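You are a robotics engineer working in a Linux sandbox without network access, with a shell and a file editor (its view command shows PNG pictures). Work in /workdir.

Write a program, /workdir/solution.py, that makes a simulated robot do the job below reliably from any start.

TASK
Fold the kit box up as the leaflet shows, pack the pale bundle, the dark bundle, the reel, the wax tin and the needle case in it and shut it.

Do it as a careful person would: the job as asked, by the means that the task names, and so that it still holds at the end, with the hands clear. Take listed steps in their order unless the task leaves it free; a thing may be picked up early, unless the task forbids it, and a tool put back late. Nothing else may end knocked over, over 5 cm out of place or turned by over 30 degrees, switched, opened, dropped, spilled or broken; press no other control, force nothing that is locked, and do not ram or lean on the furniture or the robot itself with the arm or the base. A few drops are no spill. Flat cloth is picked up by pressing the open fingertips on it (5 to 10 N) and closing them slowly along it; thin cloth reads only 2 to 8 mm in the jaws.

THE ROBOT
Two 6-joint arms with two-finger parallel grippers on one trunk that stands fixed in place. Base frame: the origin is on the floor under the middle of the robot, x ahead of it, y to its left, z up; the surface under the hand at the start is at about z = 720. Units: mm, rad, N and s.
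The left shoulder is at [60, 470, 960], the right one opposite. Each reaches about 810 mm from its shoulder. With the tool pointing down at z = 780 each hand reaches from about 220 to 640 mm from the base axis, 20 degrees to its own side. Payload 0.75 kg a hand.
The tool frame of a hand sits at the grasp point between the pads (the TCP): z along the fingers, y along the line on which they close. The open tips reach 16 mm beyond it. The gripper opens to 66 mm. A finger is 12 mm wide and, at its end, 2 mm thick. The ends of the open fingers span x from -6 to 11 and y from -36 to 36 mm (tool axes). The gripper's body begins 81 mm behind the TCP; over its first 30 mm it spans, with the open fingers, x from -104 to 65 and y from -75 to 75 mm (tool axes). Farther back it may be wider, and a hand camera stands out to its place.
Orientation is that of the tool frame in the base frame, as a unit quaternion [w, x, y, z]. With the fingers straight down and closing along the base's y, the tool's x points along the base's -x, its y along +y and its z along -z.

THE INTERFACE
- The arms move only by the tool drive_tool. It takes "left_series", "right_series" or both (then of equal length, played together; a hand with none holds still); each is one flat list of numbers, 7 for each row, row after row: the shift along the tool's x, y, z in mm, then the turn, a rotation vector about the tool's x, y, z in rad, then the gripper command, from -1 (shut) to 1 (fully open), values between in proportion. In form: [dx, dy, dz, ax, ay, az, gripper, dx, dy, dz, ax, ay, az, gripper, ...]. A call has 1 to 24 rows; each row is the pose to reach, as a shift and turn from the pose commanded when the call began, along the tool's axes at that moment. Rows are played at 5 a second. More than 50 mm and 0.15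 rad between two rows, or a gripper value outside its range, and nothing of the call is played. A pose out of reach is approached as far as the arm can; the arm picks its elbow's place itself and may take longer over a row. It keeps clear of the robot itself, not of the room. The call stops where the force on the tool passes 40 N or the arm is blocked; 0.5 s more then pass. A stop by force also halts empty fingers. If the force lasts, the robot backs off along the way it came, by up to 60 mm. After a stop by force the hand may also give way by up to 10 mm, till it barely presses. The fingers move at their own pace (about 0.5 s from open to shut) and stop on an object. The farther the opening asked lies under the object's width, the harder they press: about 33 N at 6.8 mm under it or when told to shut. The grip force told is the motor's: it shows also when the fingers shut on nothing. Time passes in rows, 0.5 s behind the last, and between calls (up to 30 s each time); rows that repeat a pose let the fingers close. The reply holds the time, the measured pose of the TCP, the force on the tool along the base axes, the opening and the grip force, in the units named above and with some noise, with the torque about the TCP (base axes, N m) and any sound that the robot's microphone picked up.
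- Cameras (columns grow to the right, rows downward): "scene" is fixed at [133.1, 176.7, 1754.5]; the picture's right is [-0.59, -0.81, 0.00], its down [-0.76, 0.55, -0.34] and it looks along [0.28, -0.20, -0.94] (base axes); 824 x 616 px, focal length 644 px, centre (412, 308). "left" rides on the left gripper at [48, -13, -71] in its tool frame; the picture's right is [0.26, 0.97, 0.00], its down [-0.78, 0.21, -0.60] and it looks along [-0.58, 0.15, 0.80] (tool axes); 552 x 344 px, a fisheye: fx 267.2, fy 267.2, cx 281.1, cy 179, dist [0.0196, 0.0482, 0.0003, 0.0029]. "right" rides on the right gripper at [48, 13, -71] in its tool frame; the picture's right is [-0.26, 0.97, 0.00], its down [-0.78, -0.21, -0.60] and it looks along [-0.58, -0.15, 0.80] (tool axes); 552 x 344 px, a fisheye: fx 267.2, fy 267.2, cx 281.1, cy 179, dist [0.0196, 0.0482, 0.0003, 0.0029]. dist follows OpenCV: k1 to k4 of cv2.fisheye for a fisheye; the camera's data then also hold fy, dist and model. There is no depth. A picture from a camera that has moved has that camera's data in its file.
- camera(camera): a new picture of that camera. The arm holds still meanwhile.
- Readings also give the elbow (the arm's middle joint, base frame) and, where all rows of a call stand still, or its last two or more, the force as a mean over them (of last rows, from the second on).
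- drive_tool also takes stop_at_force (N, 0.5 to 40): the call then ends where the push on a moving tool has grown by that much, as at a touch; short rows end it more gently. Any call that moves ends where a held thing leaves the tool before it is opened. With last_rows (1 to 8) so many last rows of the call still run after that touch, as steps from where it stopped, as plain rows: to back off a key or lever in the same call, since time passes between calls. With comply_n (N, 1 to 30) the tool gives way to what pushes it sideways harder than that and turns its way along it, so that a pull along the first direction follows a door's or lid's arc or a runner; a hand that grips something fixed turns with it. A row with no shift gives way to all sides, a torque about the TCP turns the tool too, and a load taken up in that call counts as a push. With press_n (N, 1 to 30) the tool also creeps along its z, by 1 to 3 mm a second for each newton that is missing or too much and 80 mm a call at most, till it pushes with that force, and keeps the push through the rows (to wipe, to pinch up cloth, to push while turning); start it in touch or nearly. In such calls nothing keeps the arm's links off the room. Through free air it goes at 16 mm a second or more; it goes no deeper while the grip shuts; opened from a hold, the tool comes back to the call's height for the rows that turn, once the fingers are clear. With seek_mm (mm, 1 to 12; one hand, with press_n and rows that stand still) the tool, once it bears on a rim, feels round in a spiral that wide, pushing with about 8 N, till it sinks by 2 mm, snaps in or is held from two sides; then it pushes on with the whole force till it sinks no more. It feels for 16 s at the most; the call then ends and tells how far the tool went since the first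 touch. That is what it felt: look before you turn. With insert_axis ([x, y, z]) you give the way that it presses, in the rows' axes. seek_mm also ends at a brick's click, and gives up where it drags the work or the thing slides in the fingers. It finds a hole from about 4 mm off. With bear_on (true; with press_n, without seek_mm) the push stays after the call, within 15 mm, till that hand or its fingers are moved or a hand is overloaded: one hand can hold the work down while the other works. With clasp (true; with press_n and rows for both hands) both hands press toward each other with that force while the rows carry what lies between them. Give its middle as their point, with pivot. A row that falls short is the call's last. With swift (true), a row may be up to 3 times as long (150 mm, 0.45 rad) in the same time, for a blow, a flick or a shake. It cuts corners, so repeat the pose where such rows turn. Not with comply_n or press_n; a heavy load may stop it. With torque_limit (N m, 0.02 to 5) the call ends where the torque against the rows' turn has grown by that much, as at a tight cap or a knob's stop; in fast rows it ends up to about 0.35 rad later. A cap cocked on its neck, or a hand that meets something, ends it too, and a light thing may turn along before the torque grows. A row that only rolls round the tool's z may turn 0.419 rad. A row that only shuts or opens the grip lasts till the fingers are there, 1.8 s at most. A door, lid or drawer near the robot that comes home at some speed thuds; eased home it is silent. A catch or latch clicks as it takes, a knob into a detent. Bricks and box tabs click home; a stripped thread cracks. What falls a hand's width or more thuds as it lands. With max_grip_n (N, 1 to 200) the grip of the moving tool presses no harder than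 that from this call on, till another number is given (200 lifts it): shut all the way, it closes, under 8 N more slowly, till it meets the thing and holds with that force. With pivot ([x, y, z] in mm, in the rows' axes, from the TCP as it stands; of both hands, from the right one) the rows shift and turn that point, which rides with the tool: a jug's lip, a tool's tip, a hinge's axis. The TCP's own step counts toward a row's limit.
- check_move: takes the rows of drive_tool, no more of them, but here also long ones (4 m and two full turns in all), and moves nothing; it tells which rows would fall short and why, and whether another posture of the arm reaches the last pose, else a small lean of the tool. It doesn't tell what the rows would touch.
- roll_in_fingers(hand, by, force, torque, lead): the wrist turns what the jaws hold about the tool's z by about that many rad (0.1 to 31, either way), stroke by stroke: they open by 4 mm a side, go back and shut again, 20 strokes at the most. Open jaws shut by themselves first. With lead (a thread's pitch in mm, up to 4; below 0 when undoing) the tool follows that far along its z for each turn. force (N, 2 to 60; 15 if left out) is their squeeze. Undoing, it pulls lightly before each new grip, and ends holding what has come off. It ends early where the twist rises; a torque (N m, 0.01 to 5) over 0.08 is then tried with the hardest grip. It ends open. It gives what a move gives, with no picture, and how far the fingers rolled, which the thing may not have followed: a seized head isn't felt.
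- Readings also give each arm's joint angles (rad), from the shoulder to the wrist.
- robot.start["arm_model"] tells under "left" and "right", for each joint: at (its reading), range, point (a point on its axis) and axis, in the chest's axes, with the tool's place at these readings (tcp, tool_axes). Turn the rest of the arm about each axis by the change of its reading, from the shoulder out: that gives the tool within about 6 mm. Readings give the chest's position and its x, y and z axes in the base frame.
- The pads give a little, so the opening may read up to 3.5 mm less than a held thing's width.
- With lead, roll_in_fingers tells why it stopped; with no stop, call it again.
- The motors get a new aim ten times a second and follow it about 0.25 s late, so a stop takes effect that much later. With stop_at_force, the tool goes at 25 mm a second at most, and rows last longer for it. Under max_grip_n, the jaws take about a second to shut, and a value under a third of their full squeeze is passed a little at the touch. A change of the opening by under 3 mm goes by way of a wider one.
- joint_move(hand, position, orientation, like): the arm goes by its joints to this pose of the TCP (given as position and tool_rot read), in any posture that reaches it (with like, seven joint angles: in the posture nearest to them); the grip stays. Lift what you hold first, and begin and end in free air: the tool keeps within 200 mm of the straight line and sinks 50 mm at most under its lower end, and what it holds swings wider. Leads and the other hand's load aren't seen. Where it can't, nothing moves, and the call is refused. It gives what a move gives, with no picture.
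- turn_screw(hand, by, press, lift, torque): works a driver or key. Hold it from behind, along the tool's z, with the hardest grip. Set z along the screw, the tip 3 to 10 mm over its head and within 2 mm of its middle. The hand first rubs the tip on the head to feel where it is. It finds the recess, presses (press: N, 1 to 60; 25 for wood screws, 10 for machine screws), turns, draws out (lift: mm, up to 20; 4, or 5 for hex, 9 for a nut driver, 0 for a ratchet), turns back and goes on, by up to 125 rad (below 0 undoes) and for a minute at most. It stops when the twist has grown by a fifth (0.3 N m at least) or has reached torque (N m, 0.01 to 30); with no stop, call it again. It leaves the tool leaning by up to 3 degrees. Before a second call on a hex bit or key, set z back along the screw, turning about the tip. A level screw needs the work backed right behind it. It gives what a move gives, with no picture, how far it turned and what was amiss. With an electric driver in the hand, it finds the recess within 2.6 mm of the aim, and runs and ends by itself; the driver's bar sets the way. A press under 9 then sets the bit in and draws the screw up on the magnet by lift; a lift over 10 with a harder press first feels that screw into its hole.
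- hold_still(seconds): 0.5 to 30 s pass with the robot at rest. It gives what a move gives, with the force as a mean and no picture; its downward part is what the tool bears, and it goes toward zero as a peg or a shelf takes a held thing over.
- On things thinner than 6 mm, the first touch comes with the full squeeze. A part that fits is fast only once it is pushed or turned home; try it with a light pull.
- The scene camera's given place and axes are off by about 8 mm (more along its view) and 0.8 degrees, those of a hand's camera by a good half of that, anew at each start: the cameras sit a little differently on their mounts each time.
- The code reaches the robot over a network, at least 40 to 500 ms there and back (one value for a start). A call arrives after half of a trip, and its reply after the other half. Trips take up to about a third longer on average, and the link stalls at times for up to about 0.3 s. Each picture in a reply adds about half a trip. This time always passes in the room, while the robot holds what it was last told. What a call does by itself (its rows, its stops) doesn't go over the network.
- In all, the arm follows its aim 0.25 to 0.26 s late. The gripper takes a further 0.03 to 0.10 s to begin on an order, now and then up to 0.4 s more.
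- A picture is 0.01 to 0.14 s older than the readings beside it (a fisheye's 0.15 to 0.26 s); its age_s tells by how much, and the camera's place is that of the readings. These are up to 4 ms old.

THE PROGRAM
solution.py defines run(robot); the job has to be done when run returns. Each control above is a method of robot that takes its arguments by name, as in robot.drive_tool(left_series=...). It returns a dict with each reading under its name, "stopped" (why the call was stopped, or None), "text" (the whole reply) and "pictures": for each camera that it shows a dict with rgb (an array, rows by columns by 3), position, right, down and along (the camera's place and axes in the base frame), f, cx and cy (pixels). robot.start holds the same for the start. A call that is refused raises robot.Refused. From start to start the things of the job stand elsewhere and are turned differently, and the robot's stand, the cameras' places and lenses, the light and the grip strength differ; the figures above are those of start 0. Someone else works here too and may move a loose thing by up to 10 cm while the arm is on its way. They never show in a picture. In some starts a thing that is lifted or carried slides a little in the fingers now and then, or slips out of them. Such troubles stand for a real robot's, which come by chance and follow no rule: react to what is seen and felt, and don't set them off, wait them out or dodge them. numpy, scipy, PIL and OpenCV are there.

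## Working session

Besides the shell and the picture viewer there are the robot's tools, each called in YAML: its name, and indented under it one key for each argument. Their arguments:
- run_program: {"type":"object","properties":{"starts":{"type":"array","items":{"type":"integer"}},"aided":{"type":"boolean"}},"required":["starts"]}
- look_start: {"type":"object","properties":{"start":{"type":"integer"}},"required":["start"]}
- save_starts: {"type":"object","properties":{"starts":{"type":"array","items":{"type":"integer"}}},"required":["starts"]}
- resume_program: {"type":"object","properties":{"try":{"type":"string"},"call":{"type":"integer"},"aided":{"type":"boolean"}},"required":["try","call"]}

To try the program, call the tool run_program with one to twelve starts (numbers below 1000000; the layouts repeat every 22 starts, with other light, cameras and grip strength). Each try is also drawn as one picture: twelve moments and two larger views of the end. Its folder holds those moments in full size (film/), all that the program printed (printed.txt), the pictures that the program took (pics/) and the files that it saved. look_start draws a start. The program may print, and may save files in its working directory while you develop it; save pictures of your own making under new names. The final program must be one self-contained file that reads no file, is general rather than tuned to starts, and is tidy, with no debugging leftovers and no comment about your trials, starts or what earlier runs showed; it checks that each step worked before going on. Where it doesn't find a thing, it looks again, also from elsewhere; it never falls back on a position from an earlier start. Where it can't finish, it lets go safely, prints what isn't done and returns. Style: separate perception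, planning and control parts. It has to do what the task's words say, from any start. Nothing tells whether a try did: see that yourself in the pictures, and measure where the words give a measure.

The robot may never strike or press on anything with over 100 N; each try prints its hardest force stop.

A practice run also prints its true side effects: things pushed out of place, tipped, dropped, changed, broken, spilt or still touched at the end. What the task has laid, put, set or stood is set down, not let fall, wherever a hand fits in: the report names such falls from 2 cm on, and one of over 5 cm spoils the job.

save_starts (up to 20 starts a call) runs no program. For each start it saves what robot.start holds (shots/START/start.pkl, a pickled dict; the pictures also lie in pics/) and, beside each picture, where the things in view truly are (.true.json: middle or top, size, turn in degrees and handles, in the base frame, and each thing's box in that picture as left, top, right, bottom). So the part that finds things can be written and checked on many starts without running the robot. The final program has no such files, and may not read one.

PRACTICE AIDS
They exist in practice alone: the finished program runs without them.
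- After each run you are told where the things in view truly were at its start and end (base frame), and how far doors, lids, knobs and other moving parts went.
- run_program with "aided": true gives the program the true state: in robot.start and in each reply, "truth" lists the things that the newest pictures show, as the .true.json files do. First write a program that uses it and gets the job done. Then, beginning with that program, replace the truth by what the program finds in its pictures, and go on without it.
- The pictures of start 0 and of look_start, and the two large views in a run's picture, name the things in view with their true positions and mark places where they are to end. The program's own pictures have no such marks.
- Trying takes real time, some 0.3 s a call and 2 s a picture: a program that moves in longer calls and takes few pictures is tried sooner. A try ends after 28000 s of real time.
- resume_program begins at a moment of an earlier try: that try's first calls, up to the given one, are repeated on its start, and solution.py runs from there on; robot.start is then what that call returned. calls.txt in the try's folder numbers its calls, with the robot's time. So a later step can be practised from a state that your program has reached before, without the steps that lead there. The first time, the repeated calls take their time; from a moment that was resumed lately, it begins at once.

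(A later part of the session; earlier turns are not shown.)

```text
truly, at the end (base frame, mm): kit box middle [415.0, -223.0, 721.0], turned -6.0 degrees; pale bundle middle [476.0, -180.0, 735.0], turned 3.0 degrees; kit box inside top [416.0, -221.0, 723.0], turned -6.0 degrees; dark bundle middle [385.0, -173.0, 735.0], turned 171.0 degrees; reel middle [446.0, -249.0, 735.0], turned -48.0 degrees; wax tin middle [378.0, -234.0, 733.0], turned -146.0 degrees; needle case middle [423.0, -191.0, 732.0], turned -99.0 degrees; kit box wall top middle [407.0, -306.0, 773.0], turned to 77.5 degrees (shut 90.0, open 0.0); kit box left front ear middle [355.0, -301.0, 747.0], turned to 89.6 degrees (shut 90.0, open 0.0); kit box front wall middle [407.0, -309.0, 747.0], turned to 89.6 degrees (shut 90.0, open 0.0); kit box inner wall middle [408.0, -302.0, 749.0], turned to 101.5 degrees (shut 90.0, open 0.0); pale slat middle [463.0, -506.0, 748.0], turned -90.0 degrees; kit box left side middle [334.0, -215.0, 747.0], turned to 89.8 degrees (shut 90.0, open 0.0); pale slat middle [463.0, -558.0, 748.0], turned -89.0 degrees; kit box right side middle [497.0, -231.0, 747.0], turned to 88.8 degrees (shut 90.0, open 0.0); pale slat middle [463.0, -610.0, 748.0], turned -92.0 degrees
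truly, parts that move: kit box inner wall turns from 90 (shut) to 0 (open) degrees: -0 at the start, -0.7 to 109.3 on the way, 101.5 at the end; kit box wall top turns from 90 (shut) to 0 (open) degrees: -0 at the start, -0.7 to 97.3 on the way, 77.5 at the end; kit box left front ear turns from 90 (shut) to 0 (open) degrees: -0 at the start, -65.1 to 161.7 on the way, 89.6 at the end; kit box front wall turns from 90 (shut) to 0 (open) degrees: -0 at the start, -0 to 90.7 on the way, 89.6 at the end; kit box left lid wing turns from 90 (shut) to 0 (open) degrees: 0 at the start, 0 to 163.1 on the way, 87 at the end; kit box left back ear turns from 90 (shut) to 0 (open) degrees: 0 at the start, -65.1 to 172 on the way, 95.9 at the end; kit box lid turns from 90 (shut) to 0 (open) degrees: 0 at the start, -0.5 to 88 on the way, 41.5 at the end; kit box right front ear turns from 90 (shut) to 0 (open) degrees: -0 at the start, -30.7 to 162.1 on the way, 89.6 at the end
Setback (fold front ear -1): a move was cut short: stopped in row 1 (left hand): the force on the tool passed its limit at 40 N (the readings are from after the stop); the commanded pose is now the measured one
Setback (fold front ear +1): a move was cut short: stopped in row 2 (left hand): the force on the tool passed its limit at 40 N (the readings are from after the stop); the commanded pose is now the measured one
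Setback (fold back ear +1): a move was cut short: stopped in row 4 (left hand): the held thing left the tool; the commanded pose is now the measured one
Setback (raise the back wall): a move was cut short: stopped in row 3 (left hand): the force on the tool passed its limit at 40 N (the readings are from after the stop); the commanded pose is now the measured one
Setback (raise the back wall): a move was cut short: stopped in row 3 (left hand): the force on the tool passed its limit at 40 N (the readings are from after the stop); the commanded pose is now the measured one
Setback (shut the lid): a move was cut short: stopped in row 11 (left hand): the force on the tool passed its limit at 40 N (the readings are from after the stop); the commanded pose is now the measured one
Setback (pack the pale bundle): the pale bundle is not in the jaws
Setback (pack the pale bundle): the pale bundle is not in the jaws
Setback (shut the lid): a move was cut short: stopped in row 10 (left hand): the force on the tool passed its limit at 40 N (the readings are from after the stop); the commanded pose is now the measured one
Setback (pack the pale bundle): the pale bundle is not in the jaws
Setback (pack the pale bundle): no bare spot for the pale bundle
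Setback (pack the pale bundle): no bare spot for the pale bundle

start 117: the program ran to its end; ended at 2194 s after 969 calls; force stops 6, the hardest at 59 N; side effects: none; picture: runs/040_start117/film.png
truly, at the start (base frame, mm): kit box middle [447.0, -69.0, 722.0], turned 5.0 degrees; pale bundle middle [726.0, 309.0, 732.0], turned 5.0 degrees; kit box inside top [447.0, -67.0, 723.0], turned 5.0 degrees; dark bundle middle [612.0, 300.0, 732.0], turned 97.0 degrees; reel middle [710.0, -340.0, 732.0], turned 141.0 degrees; wax tin middle [363.0, -347.0, 730.0], turned -54.0 degrees; needle case middle [579.0, -380.0, 729.0], turned -164.0 degrees; kit box inner wall middle [461.0, -238.0, 722.0], turned to -0.0 degrees (shut 90.0, open 0.0); kit box wall top middle [459.0, -209.0, 722.0], turned to -0.0 degrees (shut 90.0, open 0.0); kit box front wall middle [456.0, -180.0, 722.0], turned to -0.0 degrees (shut 90.0, open 0.0); gift tray middle [500.0, 535.0, 734.0], turned -90.0 degrees; kit box left front ear middle [350.0, -190.0, 722.0], turned to -0.0 degrees (shut 90.0, open 0.0); kit box right front ear middle [563.0, -172.0, 722.0], turned to -0.0 degrees (shut 90.0, open 0.0); kit box left side middle [340.0, -78.0, 722.0], turned to -0.0 degrees (shut 90.0, open 0.0); kit box right side middle [554.0, -59.0, 722.0], turned to -0.0 degrees (shut 90.0, open 0.0); pale slat middle [513.0, -656.0, 748.0], turned -90.0 degrees
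truly, at the end (base frame, mm): kit box middle [269.0, 163.0, 721.0], turned -22.0 degrees; pale bundle middle [726.0, 309.0, 732.0], turned 5.0 degrees; kit box inside top [270.0, 164.0, 722.0], turned -22.0 degrees; dark bundle middle [612.0, 300.0, 732.0], turned 97.0 degrees; reel middle [710.0, -340.0, 732.0], turned 141.0 degrees; wax tin middle [363.0, -347.0, 730.0], turned -54.0 degrees; needle case middle [579.0, -380.0, 729.0], turned -164.0 degrees; kit box lid flap middle [386.0, 448.0, 765.0], turned to 54.8 degrees (shut 90.0, open 0.0); kit box left lid wing middle [281.0, 395.0, 753.0], turned to 89.7 degrees (shut 90.0, open 0.0); kit box right lid wing middle [422.0, 336.0, 757.0], turned to 94.9 degrees (shut 90.0, open 0.0); kit box lid middle [353.0, 365.0, 735.0], turned to 7.0 degrees (shut 90.0, open 0.0); kit box left back ear middle [252.0, 260.0, 746.0], turned to 90.1 degrees (shut 90.0, open 0.0); kit box right back ear middle [353.0, 225.0, 750.0], turned to 76.6 degrees (shut 90.0, open 0.0); kit box back wall middle [312.0, 266.0, 722.0], turned to 0.6 degrees (shut 90.0, open 0.0); kit box left side middle [193.0, 194.0, 744.0], turned to 90.2 degrees (shut 90.0, open 0.0); kit box right side middle [344.0, 131.0, 749.0], turned to 88.9 degrees (shut 90.0, open 0.0)
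truly, parts that move: kit box inner wall turns from 90 (shut) to 0 (open) degrees: -0 at the start, -1.6 to 108.6 on the way, 97.4 at the end; kit box wall top turns from 90 (shut) to 0 (open) degrees: -0 at the start, -0 to 97.2 on the way, 81.8 at the end; kit box front wall turns from 90 (shut) to 0 (open) degrees: -0 at the start, -0 to 90.6 on the way, 89.5 at the end; kit box left front ear turns from 90 (shut) to 0 (open) degrees: -0 at the start, -70.7 to 172 on the way, 89.6 at the end; kit box right front ear turns from 90 (shut) to 0 (open) degrees: -0 at the start, -66.7 to 161.5 on the way, 89.6 at the end; kit box left side turns from 90 (shut) to 0 (open) degrees: -0 at the start, -0 to 158.4 on the way, 90.2 at the end; kit box right side turns from 90 (shut) to 0 (open) degrees: -0 at the start, -0 to 157.4 on the way, 88.9 at the end; kit box lid flap turns from 90 (shut) to 0 (open) degrees: -0 at the start, -0 to 105.7 on the way, 54.8 at the end
Setback (raise the back wall): a move was cut short: stopped in row 3 (left hand): the force on the tool passed its limit at 40 N (the readings are from after the stop); the commanded pose is now the measured one
Setback (bring the card within reach): a move was cut short: out of reach
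Setback (bring the card within reach): a move was cut short: stopped in row 3 (left hand): the force on the tool passed its limit at 45 N (the readings are from after the stop); the commanded pose is now the measured one
Setback (bring the card within reach): a move was cut short: stopped in row 4 (left hand): the force on the tool passed its limit at 57 N (the readings are from after the stop); the commanded pose is now the measured one
Setback (bring the card within reach): a move was cut short: stopped in row 3 (left hand): the force on the tool passed its limit at 59 N (the readings are from after the stop); the commanded pose is now the measured one
Setback (bring the card within reach): a move was cut short: stopped in row 4 (left hand): the force on the tool passed its limit at 53 N (the readings are from after the stop); the commanded pose is now the measured one
Setback (bring the card within reach): a move was cut short: stopped in row 4 (left hand): the force on the tool passed its limit at 55 N (the readings are from after the stop); the commanded pose is now the measured one

start 119: the program ran to its end; ended at 1011 s after 569 calls; force stops 0; side effects: none; picture: runs/040_start119/film.png
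truly, at the start (base frame, mm): kit box middle [353.0, -118.0, 722.0], turned -9.0 degrees; pale bundle middle [599.0, 337.0, 732.0], turned -78.0 degrees; kit box inside top [354.0, -117.0, 723.0], turned -9.0 degrees; dark bundle middle [566.0, 121.0, 732.0], turned -5.0 degrees; reel middle [579.0, -467.0, 732.0], turned 12.0 degrees; wax tin middle [577.0, -384.0, 730.0], turned -7.0 degrees; needle case middle [416.0, -492.0, 729.0], turned -44.0 degrees; kit box right front ear middle [441.0, -246.0, 722.0], turned to -0.0 degrees (shut 90.0, open 0.0); kit box inner wall middle [326.0, -286.0, 722.0], turned to -0.0 degrees (shut 90.0, open 0.0); kit box left back ear middle [266.0, 9.0, 722.0], turned to -0.0 degrees (shut 90.0, open 0.0); kit box wall top middle [331.0, -258.0, 722.0], turned to -0.0 degrees (shut 90.0, open 0.0); kit box left lid wing middle [293.0, 117.0, 722.0], turned to -0.0 degrees (shut 90.0, open 0.0); kit box front wall middle [335.0, -229.0, 722.0], turned to -0.0 degrees (shut 90.0, open 0.0); kit box back wall middle [371.0, -7.0, 722.0], turned to -0.0 degrees (shut 90.0, open 0.0); kit box lid middle [388.0, 98.0, 722.0], turned to 0.0 degrees (shut 90.0, open 0.0); kit box left side middle [247.0, -101.0, 722.0], turned to -0.0 degrees (shut 90.0, open 0.0)
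truly, at the end (base frame, mm): kit box middle [414.0, 6.0, 722.0], turned 7.0 degrees; pale bundle middle [599.0, 337.0, 732.0], turned -78.0 degrees; kit box inside top [414.0, 8.0, 723.0], turned 7.0 degrees; dark bundle middle [293.0, 386.0, 732.0], turned 151.0 degrees; reel middle [579.0, -467.0, 732.0], turned 12.0 degrees; wax tin middle [577.0, -384.0, 730.0], turned -7.0 degrees; needle case middle [416.0, -492.0, 729.0], turned -44.0 degrees; kit box lid flap middle [373.0, 325.0, 722.0], turned to 0.2 degrees (shut 90.0, open 0.0); gift tray middle [450.0, 485.0, 734.0], turned -90.0 degrees; kit box lid middle [386.0, 224.0, 721.0], turned to 0.0 degrees (shut 90.0, open 0.0); kit box left lid wing middle [290.0, 215.0, 722.0], turned to 0.1 degrees (shut 90.0, open 0.0); kit box right lid wing middle [482.0, 239.0, 722.0], turned to 0.1 degrees (shut 90.0, open 0.0); kit box inner wall middle [436.0, -162.0, 722.0], turned to -0.0 degrees (shut 90.0, open 0.0); kit box left front ear middle [322.0, -119.0, 722.0], turned to 0.1 degrees (shut 90.0, open 0.0); kit box wall top middle [432.0, -134.0, 722.0], turned to -0.0 degrees (shut 90.0, open 0.0); kit box back wall middle [400.0, 117.0, 722.0], turned to -0.0 degrees (shut 90.0, open 0.0)
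truly, parts that move: kit box right front ear turns from 90 (shut) to 0 (open) degrees: -0 at the start, -0 to 0.1 on the way, 0.1 at the end; kit box inner wall turns from 90 (shut) to 0 (open) degrees: -0 at the start, -0 to -0 on the way, -0 at the end; kit box left back ear turns from 90 (shut) to 0 (open) degrees: -0 at the start, -0 to 0.1 on the way, 0.1 at the end; kit box wall top turns from 90 (shut) to 0 (open) degrees: -0 at the start, -0 to -0 on the way, -0 at the end; kit box left lid wing turns from 90 (shut) to 0 (open) degrees: -0 at the start, -0 to 0.1 on the way, 0.1 at the end; kit box front wall turns from 90 (shut) to 0 (open) degrees: -0 at the start, -0 to 0.5 on the way, 0.3 at the end; kit box back wall turns from 90 (shut) to 0 (open) degrees: -0 at the start, -0 to 0.2 on the way, -0 at the end; kit box lid turns from 90 (shut) to 0 (open) degrees: 0 at the start, -0.2 to 0 on the way, 0 at the end

start 121: the program ran to its end; ended at 845 s after 505 calls; force stops 0; side effects: none; picture: runs/040_start121/film.png
truly, at the start (base frame, mm): kit box middle [384.0, -204.0, 722.0], turned 15.0 degrees; pale bundle middle [672.0, 260.0, 732.0], turned 154.0 degrees; kit box inside top [383.0, -202.0, 723.0], turned 15.0 degrees; dark bundle middle [674.0, 152.0, 732.0], turned 51.0 degrees; reel middle [601.0, -469.0, 732.0], turned -61.0 degrees; wax tin middle [552.0, -379.0, 730.0], turned 15.0 degrees; needle case middle [485.0, -468.0, 729.0], turned 104.0 degrees; kit box inner wall middle [427.0, -368.0, 722.0], turned to -0.0 degrees (shut 90.0, open 0.0); kit box wall top middle [420.0, -341.0, 722.0], turned to -0.0 degrees (shut 90.0, open 0.0); gift tray middle [450.0, 485.0, 734.0], turned -90.0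 degrees; kit box front wall middle [412.0, -313.0, 722.0], turned to 0.0 degrees (shut 90.0, open 0.0); kit box left front ear middle [309.0, -340.0, 721.0], turned to -0.0 degrees (shut 90.0, open 0.0); kit box right front ear middle [516.0, -285.0, 721.0], turned to -0.0 degrees (shut 90.0, open 0.0); kit box left side middle [280.0, -232.0, 722.0], turned to -0.0 degrees (shut 90.0, open 0.0); kit box right side middle [487.0, -177.0, 722.0], turned to -0.0 degrees (shut 90.0, open 0.0); pale slat middle [463.0, -706.0, 748.0], turned -90.0 degrees
truly, at the end (base frame, mm): kit box middle [420.0, 2.0, 721.0], turned 5.0 degrees; pale bundle middle [672.0, 260.0, 732.0], turned 154.0 degrees; kit box inside top [420.0, 4.0, 723.0], turned 5.0 degrees; dark bundle middle [674.0, 152.0, 732.0], turned 51.0 degrees; reel middle [601.0, -469.0, 732.0], turned -61.0 degrees; wax tin middle [552.0, -379.0, 730.0], turned 15.0 degrees; needle case middle [485.0, -468.0, 729.0], turned 104.0 degrees; kit box lid flap middle [390.0, 322.0, 722.0], turned to 0.2 degrees (shut 90.0, open 0.0); gift tray middle [450.0, 485.0, 734.0], turned -90.0 degrees; kit box left lid wing middle [303.0, 214.0, 722.0], turned to 0.1 degrees (shut 90.0, open 0.0); kit box lid middle [399.0, 220.0, 721.0], turned to 0.0 degrees (shut 90.0, open 0.0); kit box right lid wing middle [495.0, 233.0, 722.0], turned to 0.1 degrees (shut 90.0, open 0.0); kit box inner wall middle [436.0, -167.0, 722.0], turned to -0.0 degrees (shut 90.0, open 0.0); kit box left front ear middle [324.0, -120.0, 722.0], turned to 0.0 degrees (shut 90.0, open 0.0); kit box wall top middle [434.0, -139.0, 722.0], turned to -0.0 degrees (shut 90.0, open 0.0); kit box left back ear middle [303.0, 103.0, 722.0], turned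 to 0.2 degrees (shut 90.0, open 0.0)
truly, parts that move: kit box inner wall turns from 90 (shut) to 0 (open) degrees: -0 at the start, -0 to -0 on the way, -0 at the end; kit box wall top turns from 90 (shut) to 0 (open) degrees: -0 at the start, -0 to -0 on the way, -0 at the end; kit box front wall turns from 90 (shut) to 0 (open) degrees: 0 at the start, 0 to 0.5 on the way, 0.4 at the end; kit box left front ear turns from 90 (shut) to 0 (open) degrees: -0 at the start, -0 to -0 on the way, 0 at the end; kit box right front ear turns from 90 (shut) to 0 (open) degrees: -0 at the start, -0 to 0.1 on the way, 0.1 at the end; kit box left side turns from 90 (shut) to 0 (open) degrees: -0 at the start, -0 to 0.2 on the way, 0 at the end; kit box right side turns from 90 (shut) to 0 (open) degrees: -0 at the start, -0 to 0.2 on the way, 0.2 at the end; kit box lid flap turns from 90 (shut) to 0 (open) degrees: -0 at the start, -0 to 0.2 on the way, 0.2 at the end

start 123: the program ran to its end; ended at 1885 s after 978 calls; force stops 2, the hardest at 47 N; side effects: none; picture: runs/040_start123/film.png
truly, at the start (base frame, mm): kit box middle [479.0, -29.0, 721.0], turned 11.0 degrees; pale bundle middle [573.0, 300.0, 732.0], turned -73.0 degrees; kit box inside top [479.0, -27.0, 723.0], turned 11.0 degrees; dark bundle middle [463.0, 393.0, 732.0], turned -102.0 degrees; reel middle [625.0, -388.0, 732.0], turned 42.0 degrees; wax tin middle [649.0, -262.0, 730.0], turned -130.0 degrees; needle case middle [340.0, -301.0, 729.0], turned -179.0 degrees; kit box inner wall middle [512.0, -195.0, 721.0], turned to -0.0 degrees (shut 90.0, open 0.0); kit box left front ear middle [396.0, -160.0, 721.0], turned to -0.0 degrees (shut 90.0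, open 0.0); kit box wall top middle [506.0, -168.0, 721.0], turned to -0.0 degrees (shut 90.0, open 0.0); kit box front wall middle [501.0, -139.0, 721.0], turned to -0.0 degrees (shut 90.0, open 0.0); kit box left lid wing middle [342.0, 171.0, 721.0], turned to 0.0 degrees (shut 90.0, open 0.0); kit box left back ear middle [353.0, 60.0, 721.0], turned to 0.0 degrees (shut 90.0, open 0.0); kit box left side middle [374.0, -50.0, 721.0], turned to -0.0 degrees (shut 90.0, open 0.0); kit box right front ear middle [606.0, -119.0, 721.0], turned to -0.0 degrees (shut 90.0, open 0.0); kit box lid middle [437.0, 186.0, 721.0], turned to 0.0 degrees (shut 90.0, open 0.0)
truly, at the end (base frame, mm): kit box middle [330.0, -76.0, 722.0], turned -15.0 degrees; pale bundle middle [573.0, 300.0, 732.0], turned -73.0 degrees; kit box inside top [330.0, -74.0, 723.0], turned -15.0 degrees; dark bundle middle [463.0, 393.0, 732.0], turned -102.0 degrees; reel middle [625.0, -388.0, 732.0], turned 42.0 degrees; wax tin middle [649.0, -262.0, 730.0], turned -130.0 degrees; needle case middle [340.0, -301.0, 729.0], turned -179.0 degrees; kit box lid flap middle [413.0, 235.0, 722.0], turned to 0.1 degrees (shut 90.0, open 0.0); kit box wall top middle [308.0, -156.0, 773.0], turned to 89.1 degrees (shut 90.0, open 0.0); kit box front wall middle [307.0, -160.0, 747.0], turned to 89.4 degrees (shut 90.0, open 0.0); kit box left lid wing middle [294.0, 164.0, 722.0], turned to 0.1 degrees (shut 90.0, open 0.0); kit box inner wall middle [309.0, -153.0, 747.0], turned to 90.0 degrees (shut 90.0, open 0.0); kit box left front ear middle [258.0, -143.0, 747.0], turned to 89.6 degrees (shut 90.0, open 0.0); gift tray middle [450.0, 585.0, 734.0], turned -90.0 degrees; pale slat middle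 [463.0, -606.0, 748.0], turned -90.0 degrees; kit box lid middle [386.0, 136.0, 721.0], turned to 0.0 degrees (shut 90.0, open 0.0)
truly, parts that move: kit box inner wall turns from 90 (shut) to 0 (open) degrees: -0 at the start, -0.1 to 108.5 on the way, 90 at the end; kit box left front ear turns from 90 (shut) to 0 (open) degrees: -0 at the start, -61.7 to 162.9 on the way, 89.6 at the end; kit box wall top turns from 90 (shut) to 0 (open) degrees: -0 at the start, -0.1 to 97 on the way, 89.1 at the end; kit box front wall turns from 90 (shut) to 0 (open) degrees: -0 at the start, -0 to 90.6 on the way, 89.4 at the end; kit box left lid wing turns from 90 (shut) to 0 (open) degrees: 0 at the start, 0 to 0.2 on the way, 0.1 at the end; kit box left back ear turns from 90 (shut) to 0 (open) degrees: 0 at the start, -61.7 to 163.5 on the way, 85.1 at the end; kit box left side turns from 90 (shut) to 0 (open) degrees: -0 at the start, -0 to 155.6 on the way, 90.1 at the end; kit box right front ear turns from 90 (shut) to 0 (open) degrees: -0 at the start, -70.1 to 162.8 on the way, 89.6 at the end
Setback (fold side -1): a move was cut short: stopped in row 1 (right hand): the force on the tool passed its limit at 40 N (the readings are from after the stop); the commanded pose is now the measured one
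Setback (fold wing -1): a move was cut short: stopped in row 9 (left hand): the force on the tool passed its limit at 47 N (the readings are from after the stop); the commanded pose is now the measured one

start 125: the program ran to its end; ended at 955 s after 567 calls; force stops 0; side effects: none; picture: runs/040_start125/film.png
truly, at the start (base frame, mm): kit box middle [423.0, -22.0, 721.0], turned -12.0 degrees; pale bundle middle [467.0, 399.0, 732.0], turned -169.0 degrees; kit box inside top [423.0, -20.0, 723.0], turned -12.0 degrees; dark bundle middle [532.0, 443.0, 732.0], turned -21.0 degrees; reel middle [463.0, -301.0, 732.0], turned -7.0 degrees; wax tin middle [310.0, -220.0, 730.0], turned 170.0 degrees; needle case middle [333.0, -311.0, 729.0], turned -82.0 degrees; kit box left back ear middle [341.0, 110.0, 721.0], turned to 0.0 degrees (shut 90.0, open 0.0); kit box wall top middle [393.0, -160.0, 721.0], turned to -0.0 degrees (shut 90.0, open 0.0); kit box inner wall middle [388.0, -188.0, 721.0], turned to -0.0 degrees (shut 90.0, open 0.0); kit box front wall middle [399.0, -132.0, 721.0], turned to -0.0 degrees (shut 90.0, open 0.0); kit box back wall middle [446.0, 88.0, 721.0], turned to -0.0 degrees (shut 90.0, open 0.0); kit box left lid wing middle [374.0, 216.0, 721.0], turned to 0.0 degrees (shut 90.0, open 0.0); kit box lid middle [468.0, 192.0, 721.0], turned to 0.0 degrees (shut 90.0, open 0.0); kit box left front ear middle [295.0, -110.0, 721.0], turned to -0.0 degrees (shut 90.0, open 0.0); kit box right front ear middle [504.0, -154.0, 721.0], turned to -0.0 degrees (shut 90.0, open 0.0)
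truly, at the end (base frame, mm): kit box middle [417.0, -2.0, 721.0], turned 7.0 degrees; pale bundle middle [467.0, 399.0, 732.0], turned -169.0 degrees; kit box inside top [417.0, 0.0, 723.0], turned 7.0 degrees; dark bundle middle [532.0, 443.0, 732.0], turned -21.0 degrees; reel middle [471.0, -321.0, 732.0], turned 3.0 degrees; wax tin middle [400.0, -376.0, 730.0], turned 120.0 degrees; needle case middle [335.0, -315.0, 729.0], turned 180.0 degrees; kit box lid flap middle [381.0, 318.0, 722.0], turned to 0.1 degrees (shut 90.0, open 0.0); kit box left lid wing middle [296.0, 208.0, 722.0], turned to 0.1 degrees (shut 90.0, open 0.0); kit box lid middle [392.0, 216.0, 721.0], turned to 0.0 degrees (shut 90.0, open 0.0); pale slat middle [463.0, -556.0, 748.0], turned -90.0 degrees; kit box right lid wing middle [488.0, 230.0, 722.0], turned to 0.2 degrees (shut 90.0, open 0.0); kit box inner wall middle [437.0, -170.0, 722.0], turned to -0.0 degrees (shut 90.0, open 0.0); pale slat middle [463.0, -608.0, 748.0], turned -89.0 degrees; kit box left front ear middle [324.0, -126.0, 722.0], turned to -0.0 degrees (shut 90.0, open 0.0); kit box wall top middle [434.0, -142.0, 722.0], turned to -0.0 degrees (shut 90.0, open 0.0)
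truly, parts that move: kit box left back ear turns from 90 (shut) to 0 (open) degrees: 0 at the start, 0 to 0.1 on the way, 0.1 at the end; kit box wall top turns from 90 (shut) to 0 (open) degrees: -0 at the start, -0 to -0 on the way, -0 at the end; kit box inner wall turns from 90 (shut) to 0 (open) degrees: -0 at the start, -0 to -0 on the way, -0 at the end; kit box front wall turns from 90 (shut) to 0 (open) degrees: -0 at the start, -0 to 0.7 on the way, 0.4 at the end; kit box back wall turns from 90 (shut) to 0 (open) degrees: -0 at the start, -0 to 0.2 on the way, -0 at the end; kit box left lid wing turns from 90 (shut) to 0 (open) degrees: 0 at the start, 0 to 0.1 on the way, 0.1 at the end; kit box lid turns from 90 (shut) to 0 (open) degrees: 0 at the start, -0.2 to 0 on the way, 0 at the end; kit box left front ear turns from 90 (shut) to 0 (open) degrees: -0 at the start, -0 to -0 on the way, -0 at the end

start 126: the program ran to its end; ended at 1252 s after 624 calls; force stops 0; side effects: none; picture: runs/040_start126/film.png
truly, at the start (base frame, mm): kit box middle [454.0, -114.0, 721.0], turned 17.0 degrees; pale bundle middle [310.0, 391.0, 732.0], turned 64.0 degrees; kit box inside top [453.0, -113.0, 723.0], turned 17.0 degrees; dark bundle middle [574.0, 374.0, 732.0], turned -117.0 degrees; reel middle [307.0, -324.0, 732.0], turned 60.0 degrees; wax tin middle [498.0, -309.0, 733.0], turned 14.0 degrees; needle case middle [385.0, -348.0, 729.0], turned -117.0 degrees; kit box lid middle [390.0, 95.0, 721.0], turned to 0.0 degrees (shut 90.0, open 0.0); kit box right lid wing middle [482.0, 127.0, 721.0], turned to 0.0 degrees (shut 90.0, open 0.0); kit box lid flap middle [360.0, 193.0, 721.0], turned to 0.0 degrees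 (shut 90.0, open 0.0); kit box left lid wing middle [296.0, 70.0, 721.0], turned to 0.0 degrees (shut 90.0, open 0.0); kit box back wall middle [421.0, -7.0, 721.0], turned to 0.0 degrees (shut 90.0, open 0.0); kit box right back ear middle [524.0, 24.0, 721.0], turned to 0.0 degrees (shut 90.0, open 0.0); kit box left back ear middle [319.0, -39.0, 721.0], turned to 0.0 degrees (shut 90.0, open 0.0); kit box left front ear middle [384.0, -253.0, 721.0], turned to -0.0 degrees (shut 90.0, open 0.0); kit box front wall middle [487.0, -222.0, 721.0], turned to -0.0 degrees (shut 90.0, open 0.0)
truly, at the end (base frame, mm): kit box middle [425.0, 1.0, 722.0], turned 8.0 degrees; pale bundle middle [310.0, 391.0, 732.0], turned 64.0 degrees; kit box inside top [424.0, 3.0, 723.0], turned 8.0 degrees; dark bundle middle [574.0, 374.0, 732.0], turned -117.0 degrees; reel middle [307.0, -324.0, 732.0], turned 60.0 degrees; wax tin middle [512.0, -359.0, 730.0], turned 23.0 degrees; needle case middle [385.0, -348.0, 729.0], turned -117.0 degrees; kit box lid flap middle [381.0, 320.0, 722.0], turned to 0.2 degrees (shut 90.0, open 0.0); kit box lid middle [395.0, 218.0, 721.0], turned to 0.0 degrees (shut 90.0, open 0.0); kit box left lid wing middle [298.0, 209.0, 722.0], turned to 0.1 degrees (shut 90.0, open 0.0); kit box right lid wing middle [490.0, 235.0, 722.0], turned to 0.1 degrees (shut 90.0, open 0.0); gift tray middle [450.0, 585.0, 734.0], turned -90.0 degrees; pale slat middle [463.0, -606.0, 748.0], turned -90.0 degrees; kit box inner wall middle [448.0, -167.0, 722.0], turned to -0.0 degrees (shut 90.0, open 0.0); kit box left front ear middle [334.0, -125.0, 722.0], turned to 0.1 degrees (shut 90.0, open 0.0); kit box wall top middle [444.0, -139.0, 722.0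], turned to -0.0 degrees (shut 90.0, open 0.0)
truly, parts that move: kit box lid turns from 90 (shut) to 0 (open) degrees: 0 at the start, -0.2 to 0 on the way, 0 at the end; kit box right lid wing turns from 90 (shut) to 0 (open) degrees: 0 at the start, 0 to 0.1 on the way, 0.1 at the end; kit box lid flap turns from 90 (shut) to 0 (open) degrees: 0 at the start, 0 to 0.2 on the way, 0.2 at the end; kit box left lid wing turns from 90 (shut) to 0 (open) degrees: 0 at the start, 0 to 0.1 on the way, 0.1 at the end; kit box back wall turns from 90 (shut) to 0 (open) degrees: 0 at the start, 0 to 0.2 on the way, -0 at the end; kit box right back ear turns from 90 (shut) to 0 (open) degrees: 0 at the start, 0 to 0.2 on the way, 0.2 at the end; kit box left back ear turns from 90 (shut) to 0 (open) degrees: 0 at the start, 0 to 0.2 on the way, 0.2 at the end; kit box left front ear turns from 90 (shut) to 0 (open) degrees: -0 at the start, -0 to 0.1 on the way, 0.1 at the end

start 127: the program ran to its end; ended at 755 s after 347 calls; force stops 0; side effects: none; picture: runs/040_start127/film.png
truly, at the start (base frame, mm): kit box middle [417.0, -19.0, 722.0], turned 147.0 degrees; pale bundle middle [469.0, 228.0, 732.0], turned -74.0 degrees; kit box inside top [416.0, -21.0, 723.0], turned 147.0 degrees; dark bundle middle [461.0, 298.0, 732.0], turned 136.0 degrees; reel middle [475.0, -337.0, 732.0], turned -74.0 degrees; wax tin middle [694.0, -339.0, 730.0], turned -137.0 degrees; needle case middle [584.0, -345.0, 729.0], turned -53.0 degrees; kit box right side middle [328.0, 39.0, 722.0], turned to -0.0 degrees (shut 90.0, open 0.0); kit box right front ear middle [389.0, 133.0, 722.0], turned to -0.0 degrees (shut 90.0, open 0.0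); kit box front wall middle [479.0, 75.0, 722.0], turned to -0.0 degrees (shut 90.0, open 0.0); kit box wall top middle [495.0, 99.0, 722.0], turned to -0.0 degrees (shut 90.0, open 0.0); pale slat middle [463.0, -758.0, 748.0], turned -89.0 degrees; pale slat middle [463.0, -706.0, 748.0], turned -90.0 degrees; kit box right back ear middle [266.0, -54.0, 722.0], turned to -0.0 degrees (shut 90.0, open 0.0); pale slat middle [463.0, -810.0, 748.0], turned -92.0 degrees; kit box inner wall middle [510.0, 123.0, 722.0], turned to -0.0 degrees (shut 90.0, open 0.0)
truly, at the end (base frame, mm): kit box middle [409.0, -13.0, 721.0], turned 176.0 degrees; pale bundle middle [319.0, 330.0, 732.0], turned 150.0 degrees; kit box inside top [409.0, -15.0, 723.0], turned 176.0 degrees; dark bundle middle [458.0, 318.0, 732.0], turned 91.0 degrees; reel middle [526.0, -375.0, 732.0], turned -74.0 degrees; wax tin middle [694.0, -339.0, 730.0], turned -137.0 degrees; needle case middle [584.0, -345.0, 729.0], turned -53.0 degrees; kit box lid flap middle [385.0, -334.0, 722.0], turned to 0.2 degrees (shut 90.0, open 0.0); gift tray middle [450.0, 485.0, 734.0], turned -90.0 degrees; kit box right lid wing middle [296.0, -228.0, 722.0], turned to 0.2 degrees (shut 90.0, open 0.0); kit box lid middle [393.0, -232.0, 722.0], turned to -0.0 degrees (shut 90.0, open 0.0); kit box left lid wing middle [489.0, -242.0, 722.0], turned to 0.2 degrees (shut 90.0, open 0.0); kit box inner wall middle [422.0, 156.0, 722.0], turned to -0.0 degrees (shut 90.0, open 0.0); kit box back wall middle [401.0, -125.0, 722.0], turned to 0.0 degrees (shut 90.0, open 0.0); kit box right back ear middle [294.0, -117.0, 722.0], turned to 0.2 degrees (shut 90.0, open 0.0); kit box wall top middle [420.0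, 128.0, 722.0], turned to -0.0 degrees (shut 90.0, open 0.0)
truly, parts that move: kit box right side turns from 90 (shut) to 0 (open) degrees: -0 at the start, -0 to 0.2 on the way, 0.2 at the end; kit box right front ear turns from 90 (shut) to 0 (open) degrees: -0 at the start, -0 to 0.2 on the way, 0.2 at the end; kit box front wall turns from 90 (shut) to 0 (open) degrees: -0 at the start, -0 to 0.3 on the way, 0.3 at the end; kit box wall top turns from 90 (shut) to 0 (open) degrees: -0 at the start, -0 to -0 on the way, -0 at the end; kit box right back ear turns from 90 (shut) to 0 (open) degrees: -0 at the start, -0 to 0.2 on the way, 0.2 at the end; kit box inner wall turns from 90 (shut) to 0 (open) degrees: -0 at the start, -0 to -0 on the way, -0 at the end; kit box left lid wing turns from 90 (shut) to 0 (open) degrees: -0 at the start, -0 to 0.2 on the way, 0.2 at the end; kit box lid flap turns from 90 (shut) to 0 (open) degrees: -0 at the start, -0 to 0.2 on the way, 0.2 at the end
Setback (put the reel aside): the reel is not in the jaws
Setback (fold side -1): a move was cut short: out of reach
Setback (fold side -1): a move was cut short: out of reach
Setback (fold side -1): a move was cut short: out of reach
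Setback (fold side -1): a move was cut short: out of reach

start 129: the program ran to its end; ended at 971 s after 523 calls; force stops 0; side effects: none; picture: runs/040_start129/film.png
truly, at the start (base frame, mm): kit box middle [460.0, -165.0, 721.0], turned 15.0 degrees; pale bundle middle [346.0, 221.0, 732.0], turned 169.0 degrees; kit box inside top [459.0, -163.0, 723.0], turned 15.0 degrees; dark bundle middle [506.0, 198.0, 732.0], turned -105.0 degrees; reel middle [749.0, -333.0, 732.0], turned -77.0 degrees; wax tin middle [444.0, -417.0, 730.0], turned 30.0 degrees; needle case middle [310.0, -334.0, 729.0], turned -74.0 degrees; kit box inner wall middle [503.0, -329.0, 721.0], turned to -0.0 degrees (shut 90.0, open 0.0); kit box left front ear middle [385.0, -301.0, 721.0], turned to -0.0 degrees (shut 90.0, open 0.0); kit box wall top middle [495.0, -302.0, 721.0], turned to -0.0 degrees (shut 90.0, open 0.0); kit box front wall middle [488.0, -274.0, 721.0], turned to -0.0 degrees (shut 90.0, open 0.0); kit box right front ear middle [592.0, -247.0, 721.0], turned to -0.0 degrees (shut 90.0, open 0.0); kit box left side middle [356.0, -192.0, 721.0], turned to -0.0 degrees (shut 90.0, open 0.0); kit box left lid wing middle [310.0, 26.0, 721.0], turned to 0.0 degrees (shut 90.0, open 0.0); kit box lid middle [404.0, 47.0, 721.0], turned to 0.0 degrees (shut 90.0, open 0.0); kit box lid flap middle [379.0, 146.0, 721.0], turned to 0.0 degrees (shut 90.0, open 0.0)
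truly, at the end (base frame, mm): kit box middle [409.0, 1.0, 721.0], turned 3.0 degrees; pale bundle middle [300.0, 385.0, 732.0], turned -151.0 degrees; kit box inside top [409.0, 3.0, 723.0], turned 3.0 degrees; dark bundle middle [528.0, 319.0, 732.0], turned 179.0 degrees; reel middle [749.0, -333.0, 732.0], turned -77.0 degrees; wax tin middle [444.0, -417.0, 730.0], turned 30.0 degrees; needle case middle [310.0, -334.0, 729.0], turned -74.0 degrees; kit box lid flap middle [392.0, 322.0, 722.0], turned to 0.2 degrees (shut 90.0, open 0.0); gift tray middle [450.0, 485.0, 734.0], turned -90.0 degrees; kit box left lid wing middle [300.0, 218.0, 722.0], turned to 0.1 degrees (shut 90.0, open 0.0); kit box lid middle [397.0, 220.0, 721.0], turned to -0.0 degrees (shut 90.0, open 0.0); kit box right lid wing middle [494.0, 229.0, 722.0], turned to 0.1 degrees (shut 90.0, open 0.0); kit box inner wall middle [419.0, -168.0, 722.0], turned to -0.0 degrees (shut 90.0, open 0.0); kit box left front ear middle [319.0, -112.0, 748.0], turned to -32.0 degrees (shut 90.0, open 0.0); kit box left back ear middle [308.0, 103.0, 747.0], turned to -32.0 degrees (shut 90.0, open 0.0); kit box wall top middle [417.0, -140.0, 722.0], turned to -0.0 degrees (shut 90.0, open 0.0)
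truly, parts that move: kit box inner wall turns from 90 (shut) to 0 (open) degrees: -0 at the start, -0 to -0 on the way, -0 at the end; kit box left front ear turns from 90 (shut) to 0 (open) degrees: -0 at the start, -59 to -0 on the way, -32 at the end; kit box wall top turns from 90 (shut) to 0 (open) degrees: -0 at the start, -0 to -0 on the way, -0 at the end; kit box front wall turns from 90 (shut) to 0 (open) degrees: -0 at the start, -0 to 0.4 on the way, 0.3 at the end; kit box right front ear turns from 90 (shut) to 0 (open) degrees: -0 at the start, -0 to 0.1 on the way, 0.1 at the end; kit box left side turns from 90 (shut) to 0 (open) degrees: -0 at the start, -0 to 154.8 on the way, 91.9 at the end; kit box left lid wing turns from 90 (shut) to 0 (open) degrees: 0 at the start, 0 to 0.1 on the way, 0.1 at the end; kit box lid turns from 90 (shut) to 0 (open) degrees: 0 at the start, -0.2 to 0 on the way, -0 at the end
Setback (fold side +1): a move was cut short: out of reach
Setback (fold side +1): a move was cut short: out of reach
Setback (fold side +1): a move was cut short: out of reach
Setback (fold side +1): a move was cut short: out of reach

start 131: the program ran to its end; ended at 2350 s after 1359 calls; force stops 8, the hardest at 57 N; side effects: kit box is still touched; picture: runs/040_start131/film.png
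truly, at the start (base frame, mm): kit box middle [377.0, -32.0, 721.0], turned -33.0 degrees; pale bundle middle [453.0, 420.0, 732.0], turned -15.0 degrees; kit box inside top [378.0, -30.0, 723.0], turned -33.0 degrees; dark bundle middle [671.0, 232.0, 732.0], turned 173.0 degrees; reel middle [603.0, -393.0, 732.0], turned 139.0 degrees; wax tin middle [327.0, -293.0, 730.0], turned 161.0 degrees; needle case middle [267.0, -392.0, 729.0], turned -69.0 degrees; kit box right front ear middle [406.0, -184.0, 721.0], turned to -0.0 degrees (shut 90.0, open 0.0); kit box left back ear middle [347.0, 120.0, 721.0], turned to 0.0 degrees (shut 90.0, open 0.0); kit box wall top middle [301.0, -150.0, 721.0], turned to -0.0 degrees (shut 90.0, open 0.0); kit box inner wall middle [286.0, -174.0, 721.0], turned to -0.0 degrees (shut 90.0, open 0.0); kit box front wall middle [316.0, -126.0, 721.0], turned to -0.0 degrees (shut 90.0, open 0.0); kit box left side middle [287.0, 26.0, 721.0], turned to -0.0 degrees (shut 90.0, open 0.0); kit box left lid wing middle [416.0, 208.0, 721.0], turned to 0.0 degrees (shut 90.0, open 0.0); kit box back wall middle [438.0, 63.0, 721.0], turned to -0.0 degrees (shut 90.0, open 0.0); kit box right side middle [467.0, -89.0, 721.0], turned to -0.0 degrees (shut 90.0, open 0.0)
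truly, at the end (base frame, mm): kit box middle [236.0, -264.0, 776.0], turned 0.0 degrees; pale bundle middle [295.0, -208.0, 741.0], turned 0.0 degrees; kit box inside top [237.0, -262.0, 777.0], turned 0.0 degrees; dark bundle middle [260.0, -201.0, 773.0], turned 0.0 degrees; reel middle [286.0, -273.0, 748.0], turned 57.0 degrees; wax tin middle [286.0, -319.0, 746.0], turned -111.0 degrees; needle case middle [275.0, -212.0, 754.0], turned 90.0 degrees; kit box wall top middle [270.0, -348.0, 814.0], turned to 79.4 degrees (shut 90.0, open 0.0); kit box left front ear middle [214.0, -348.0, 830.0], turned to 89.6 degrees (shut 90.0, open 0.0); kit box inner wall middle [254.0, -344.0, 796.0], turned to 99.6 degrees (shut 90.0, open 0.0); kit box front wall middle [253.0, -351.0, 795.0], turned to 89.6 degrees (shut 90.0, open 0.0); kit box left side middle [192.0, -264.0, 850.0], turned to 88.7 degrees (shut 90.0, open 0.0); kit box right side middle [314.0, -264.0, 740.0], turned to 88.6 degrees (shut 90.0, open 0.0); kit box left back ear middle [213.0, -179.0, 831.0], turned to 85.1 degrees (shut 90.0, open 0.0); kit box right back ear middle [294.0, -172.0, 758.0], turned to 72.5 degrees (shut 90.0, open 0.0); kit box back wall middle [239.0, -152.0, 779.0], turned to 11.0 degrees (shut 90.0, open 0.0)
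truly, parts that move: kit box right front ear turns from 90 (shut) to 0 (open) degrees: -0 at the start, -33.3 to 161.8 on the way, 89.9 at the end; kit box left back ear turns from 90 (shut) to 0 (open) degrees: 0 at the start, -56.3 to 162.4 on the way, 85.1 at the end; kit box wall top turns from 90 (shut) to 0 (open) degrees: -0 at the start, -0.5 to 97.4 on the way, 79.4 at the end; kit box inner wall turns from 90 (shut) to 0 (open) degrees: -0 at the start, -0.3 to 108.6 on the way, 99.6 at the end; kit box front wall turns from 90 (shut) to 0 (open) degrees: -0 at the start, -0 to 90.5 on the way, 89.6 at the end; kit box left side turns from 90 (shut) to 0 (open) degrees: -0 at the start, -0 to 154 on the way, 88.7 at the end; kit box left lid wing turns from 90 (shut) to 0 (open) degrees: 0 at the start, 0 to 161.3 on the way, 84.5 at the end; kit box back wall turns from 90 (shut) to 0 (open) degrees: -0 at the start, -6.3 to 58.2 on the way, 11 at the end
Setback (raise the back wall): a move was cut short: stopped in row 3 (left hand): the force on the tool passed its limit at 40 N (the readings are from after the stop); the commanded pose is now the measured one
Setback (raise the back wall): a move was cut short: stopped in row 3 (left hand): the force on the tool passed its limit at 40 N (the readings are from after the stop); the commanded pose is now the measured one
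Setback (raise the back wall): a move was cut short: stopped in row 3 (left hand): the force on the tool passed its limit at 40 N (the readings are from after the stop); the commanded pose is now the measured one
Setback (shut the lid): a move was cut short: stopped in row 13 (left hand): the force on the tool passed its limit at 40 N (the readings are from after the stop); the commanded pose is now the measured one
Setback (pack the pale bundle): the pale bundle is not in the jaws
Setback (pack the pale bundle): a move was cut short: stopped in row 5 (right hand): the force on the tool passed its limit at 57 N (the readings are from after the stop); the commanded pose is now the measured one
Setback (pack the pale bundle): a move was cut short: stopped in row 5 (right hand): the force on the tool passed its limit at 40 N (the readings are from after the stop); the commanded pose is now the measured one
Setback (pack the pale bundle): a move was cut short: stopped in row 5 (right hand): the force on the tool passed its limit at 40 N (the readings are from after the stop); the commanded pose is now the measured one
Setback (pack the pale bundle): a move was cut short: stopped in row 5 (right hand): the force on the tool passed its limit at 40 N (the readings are from after the stop); the commanded pose is now the measured one
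```

```bash
cd /workdir; ls; wc -l src/* dev/x.py; ls runs | tail -20
```

```text
__pycache__
cal
dev
mk.sh
pics
runs
shots
solution.py
src
start0
tmp
   122 src/10_geometry.py
   169 src/20_card.py
    65 src/25_things.py
   155 src/30_arm.py
   223 src/40_vision.py
    71 src/45_find.py
   144 src/60_plan.py
   219 src/65_strokes.py
   122 src/67_carry.py
   213 src/70_control.py
   102 src/75_eyes.py
   264 src/80_fold.py
    68 src/85_pack.py
   106 src/90_job.py
   150 dev/x.py
  2193 total
032_start13
033_start13
034_start13
035_start13
036_start13
037_start13
038_start13
039_start13
040_start110
040_start112
040_start116
040_start117
040_start119
040_start121
040_start123
040_start125
040_start126
040_start127
040_start129
040_start131
```

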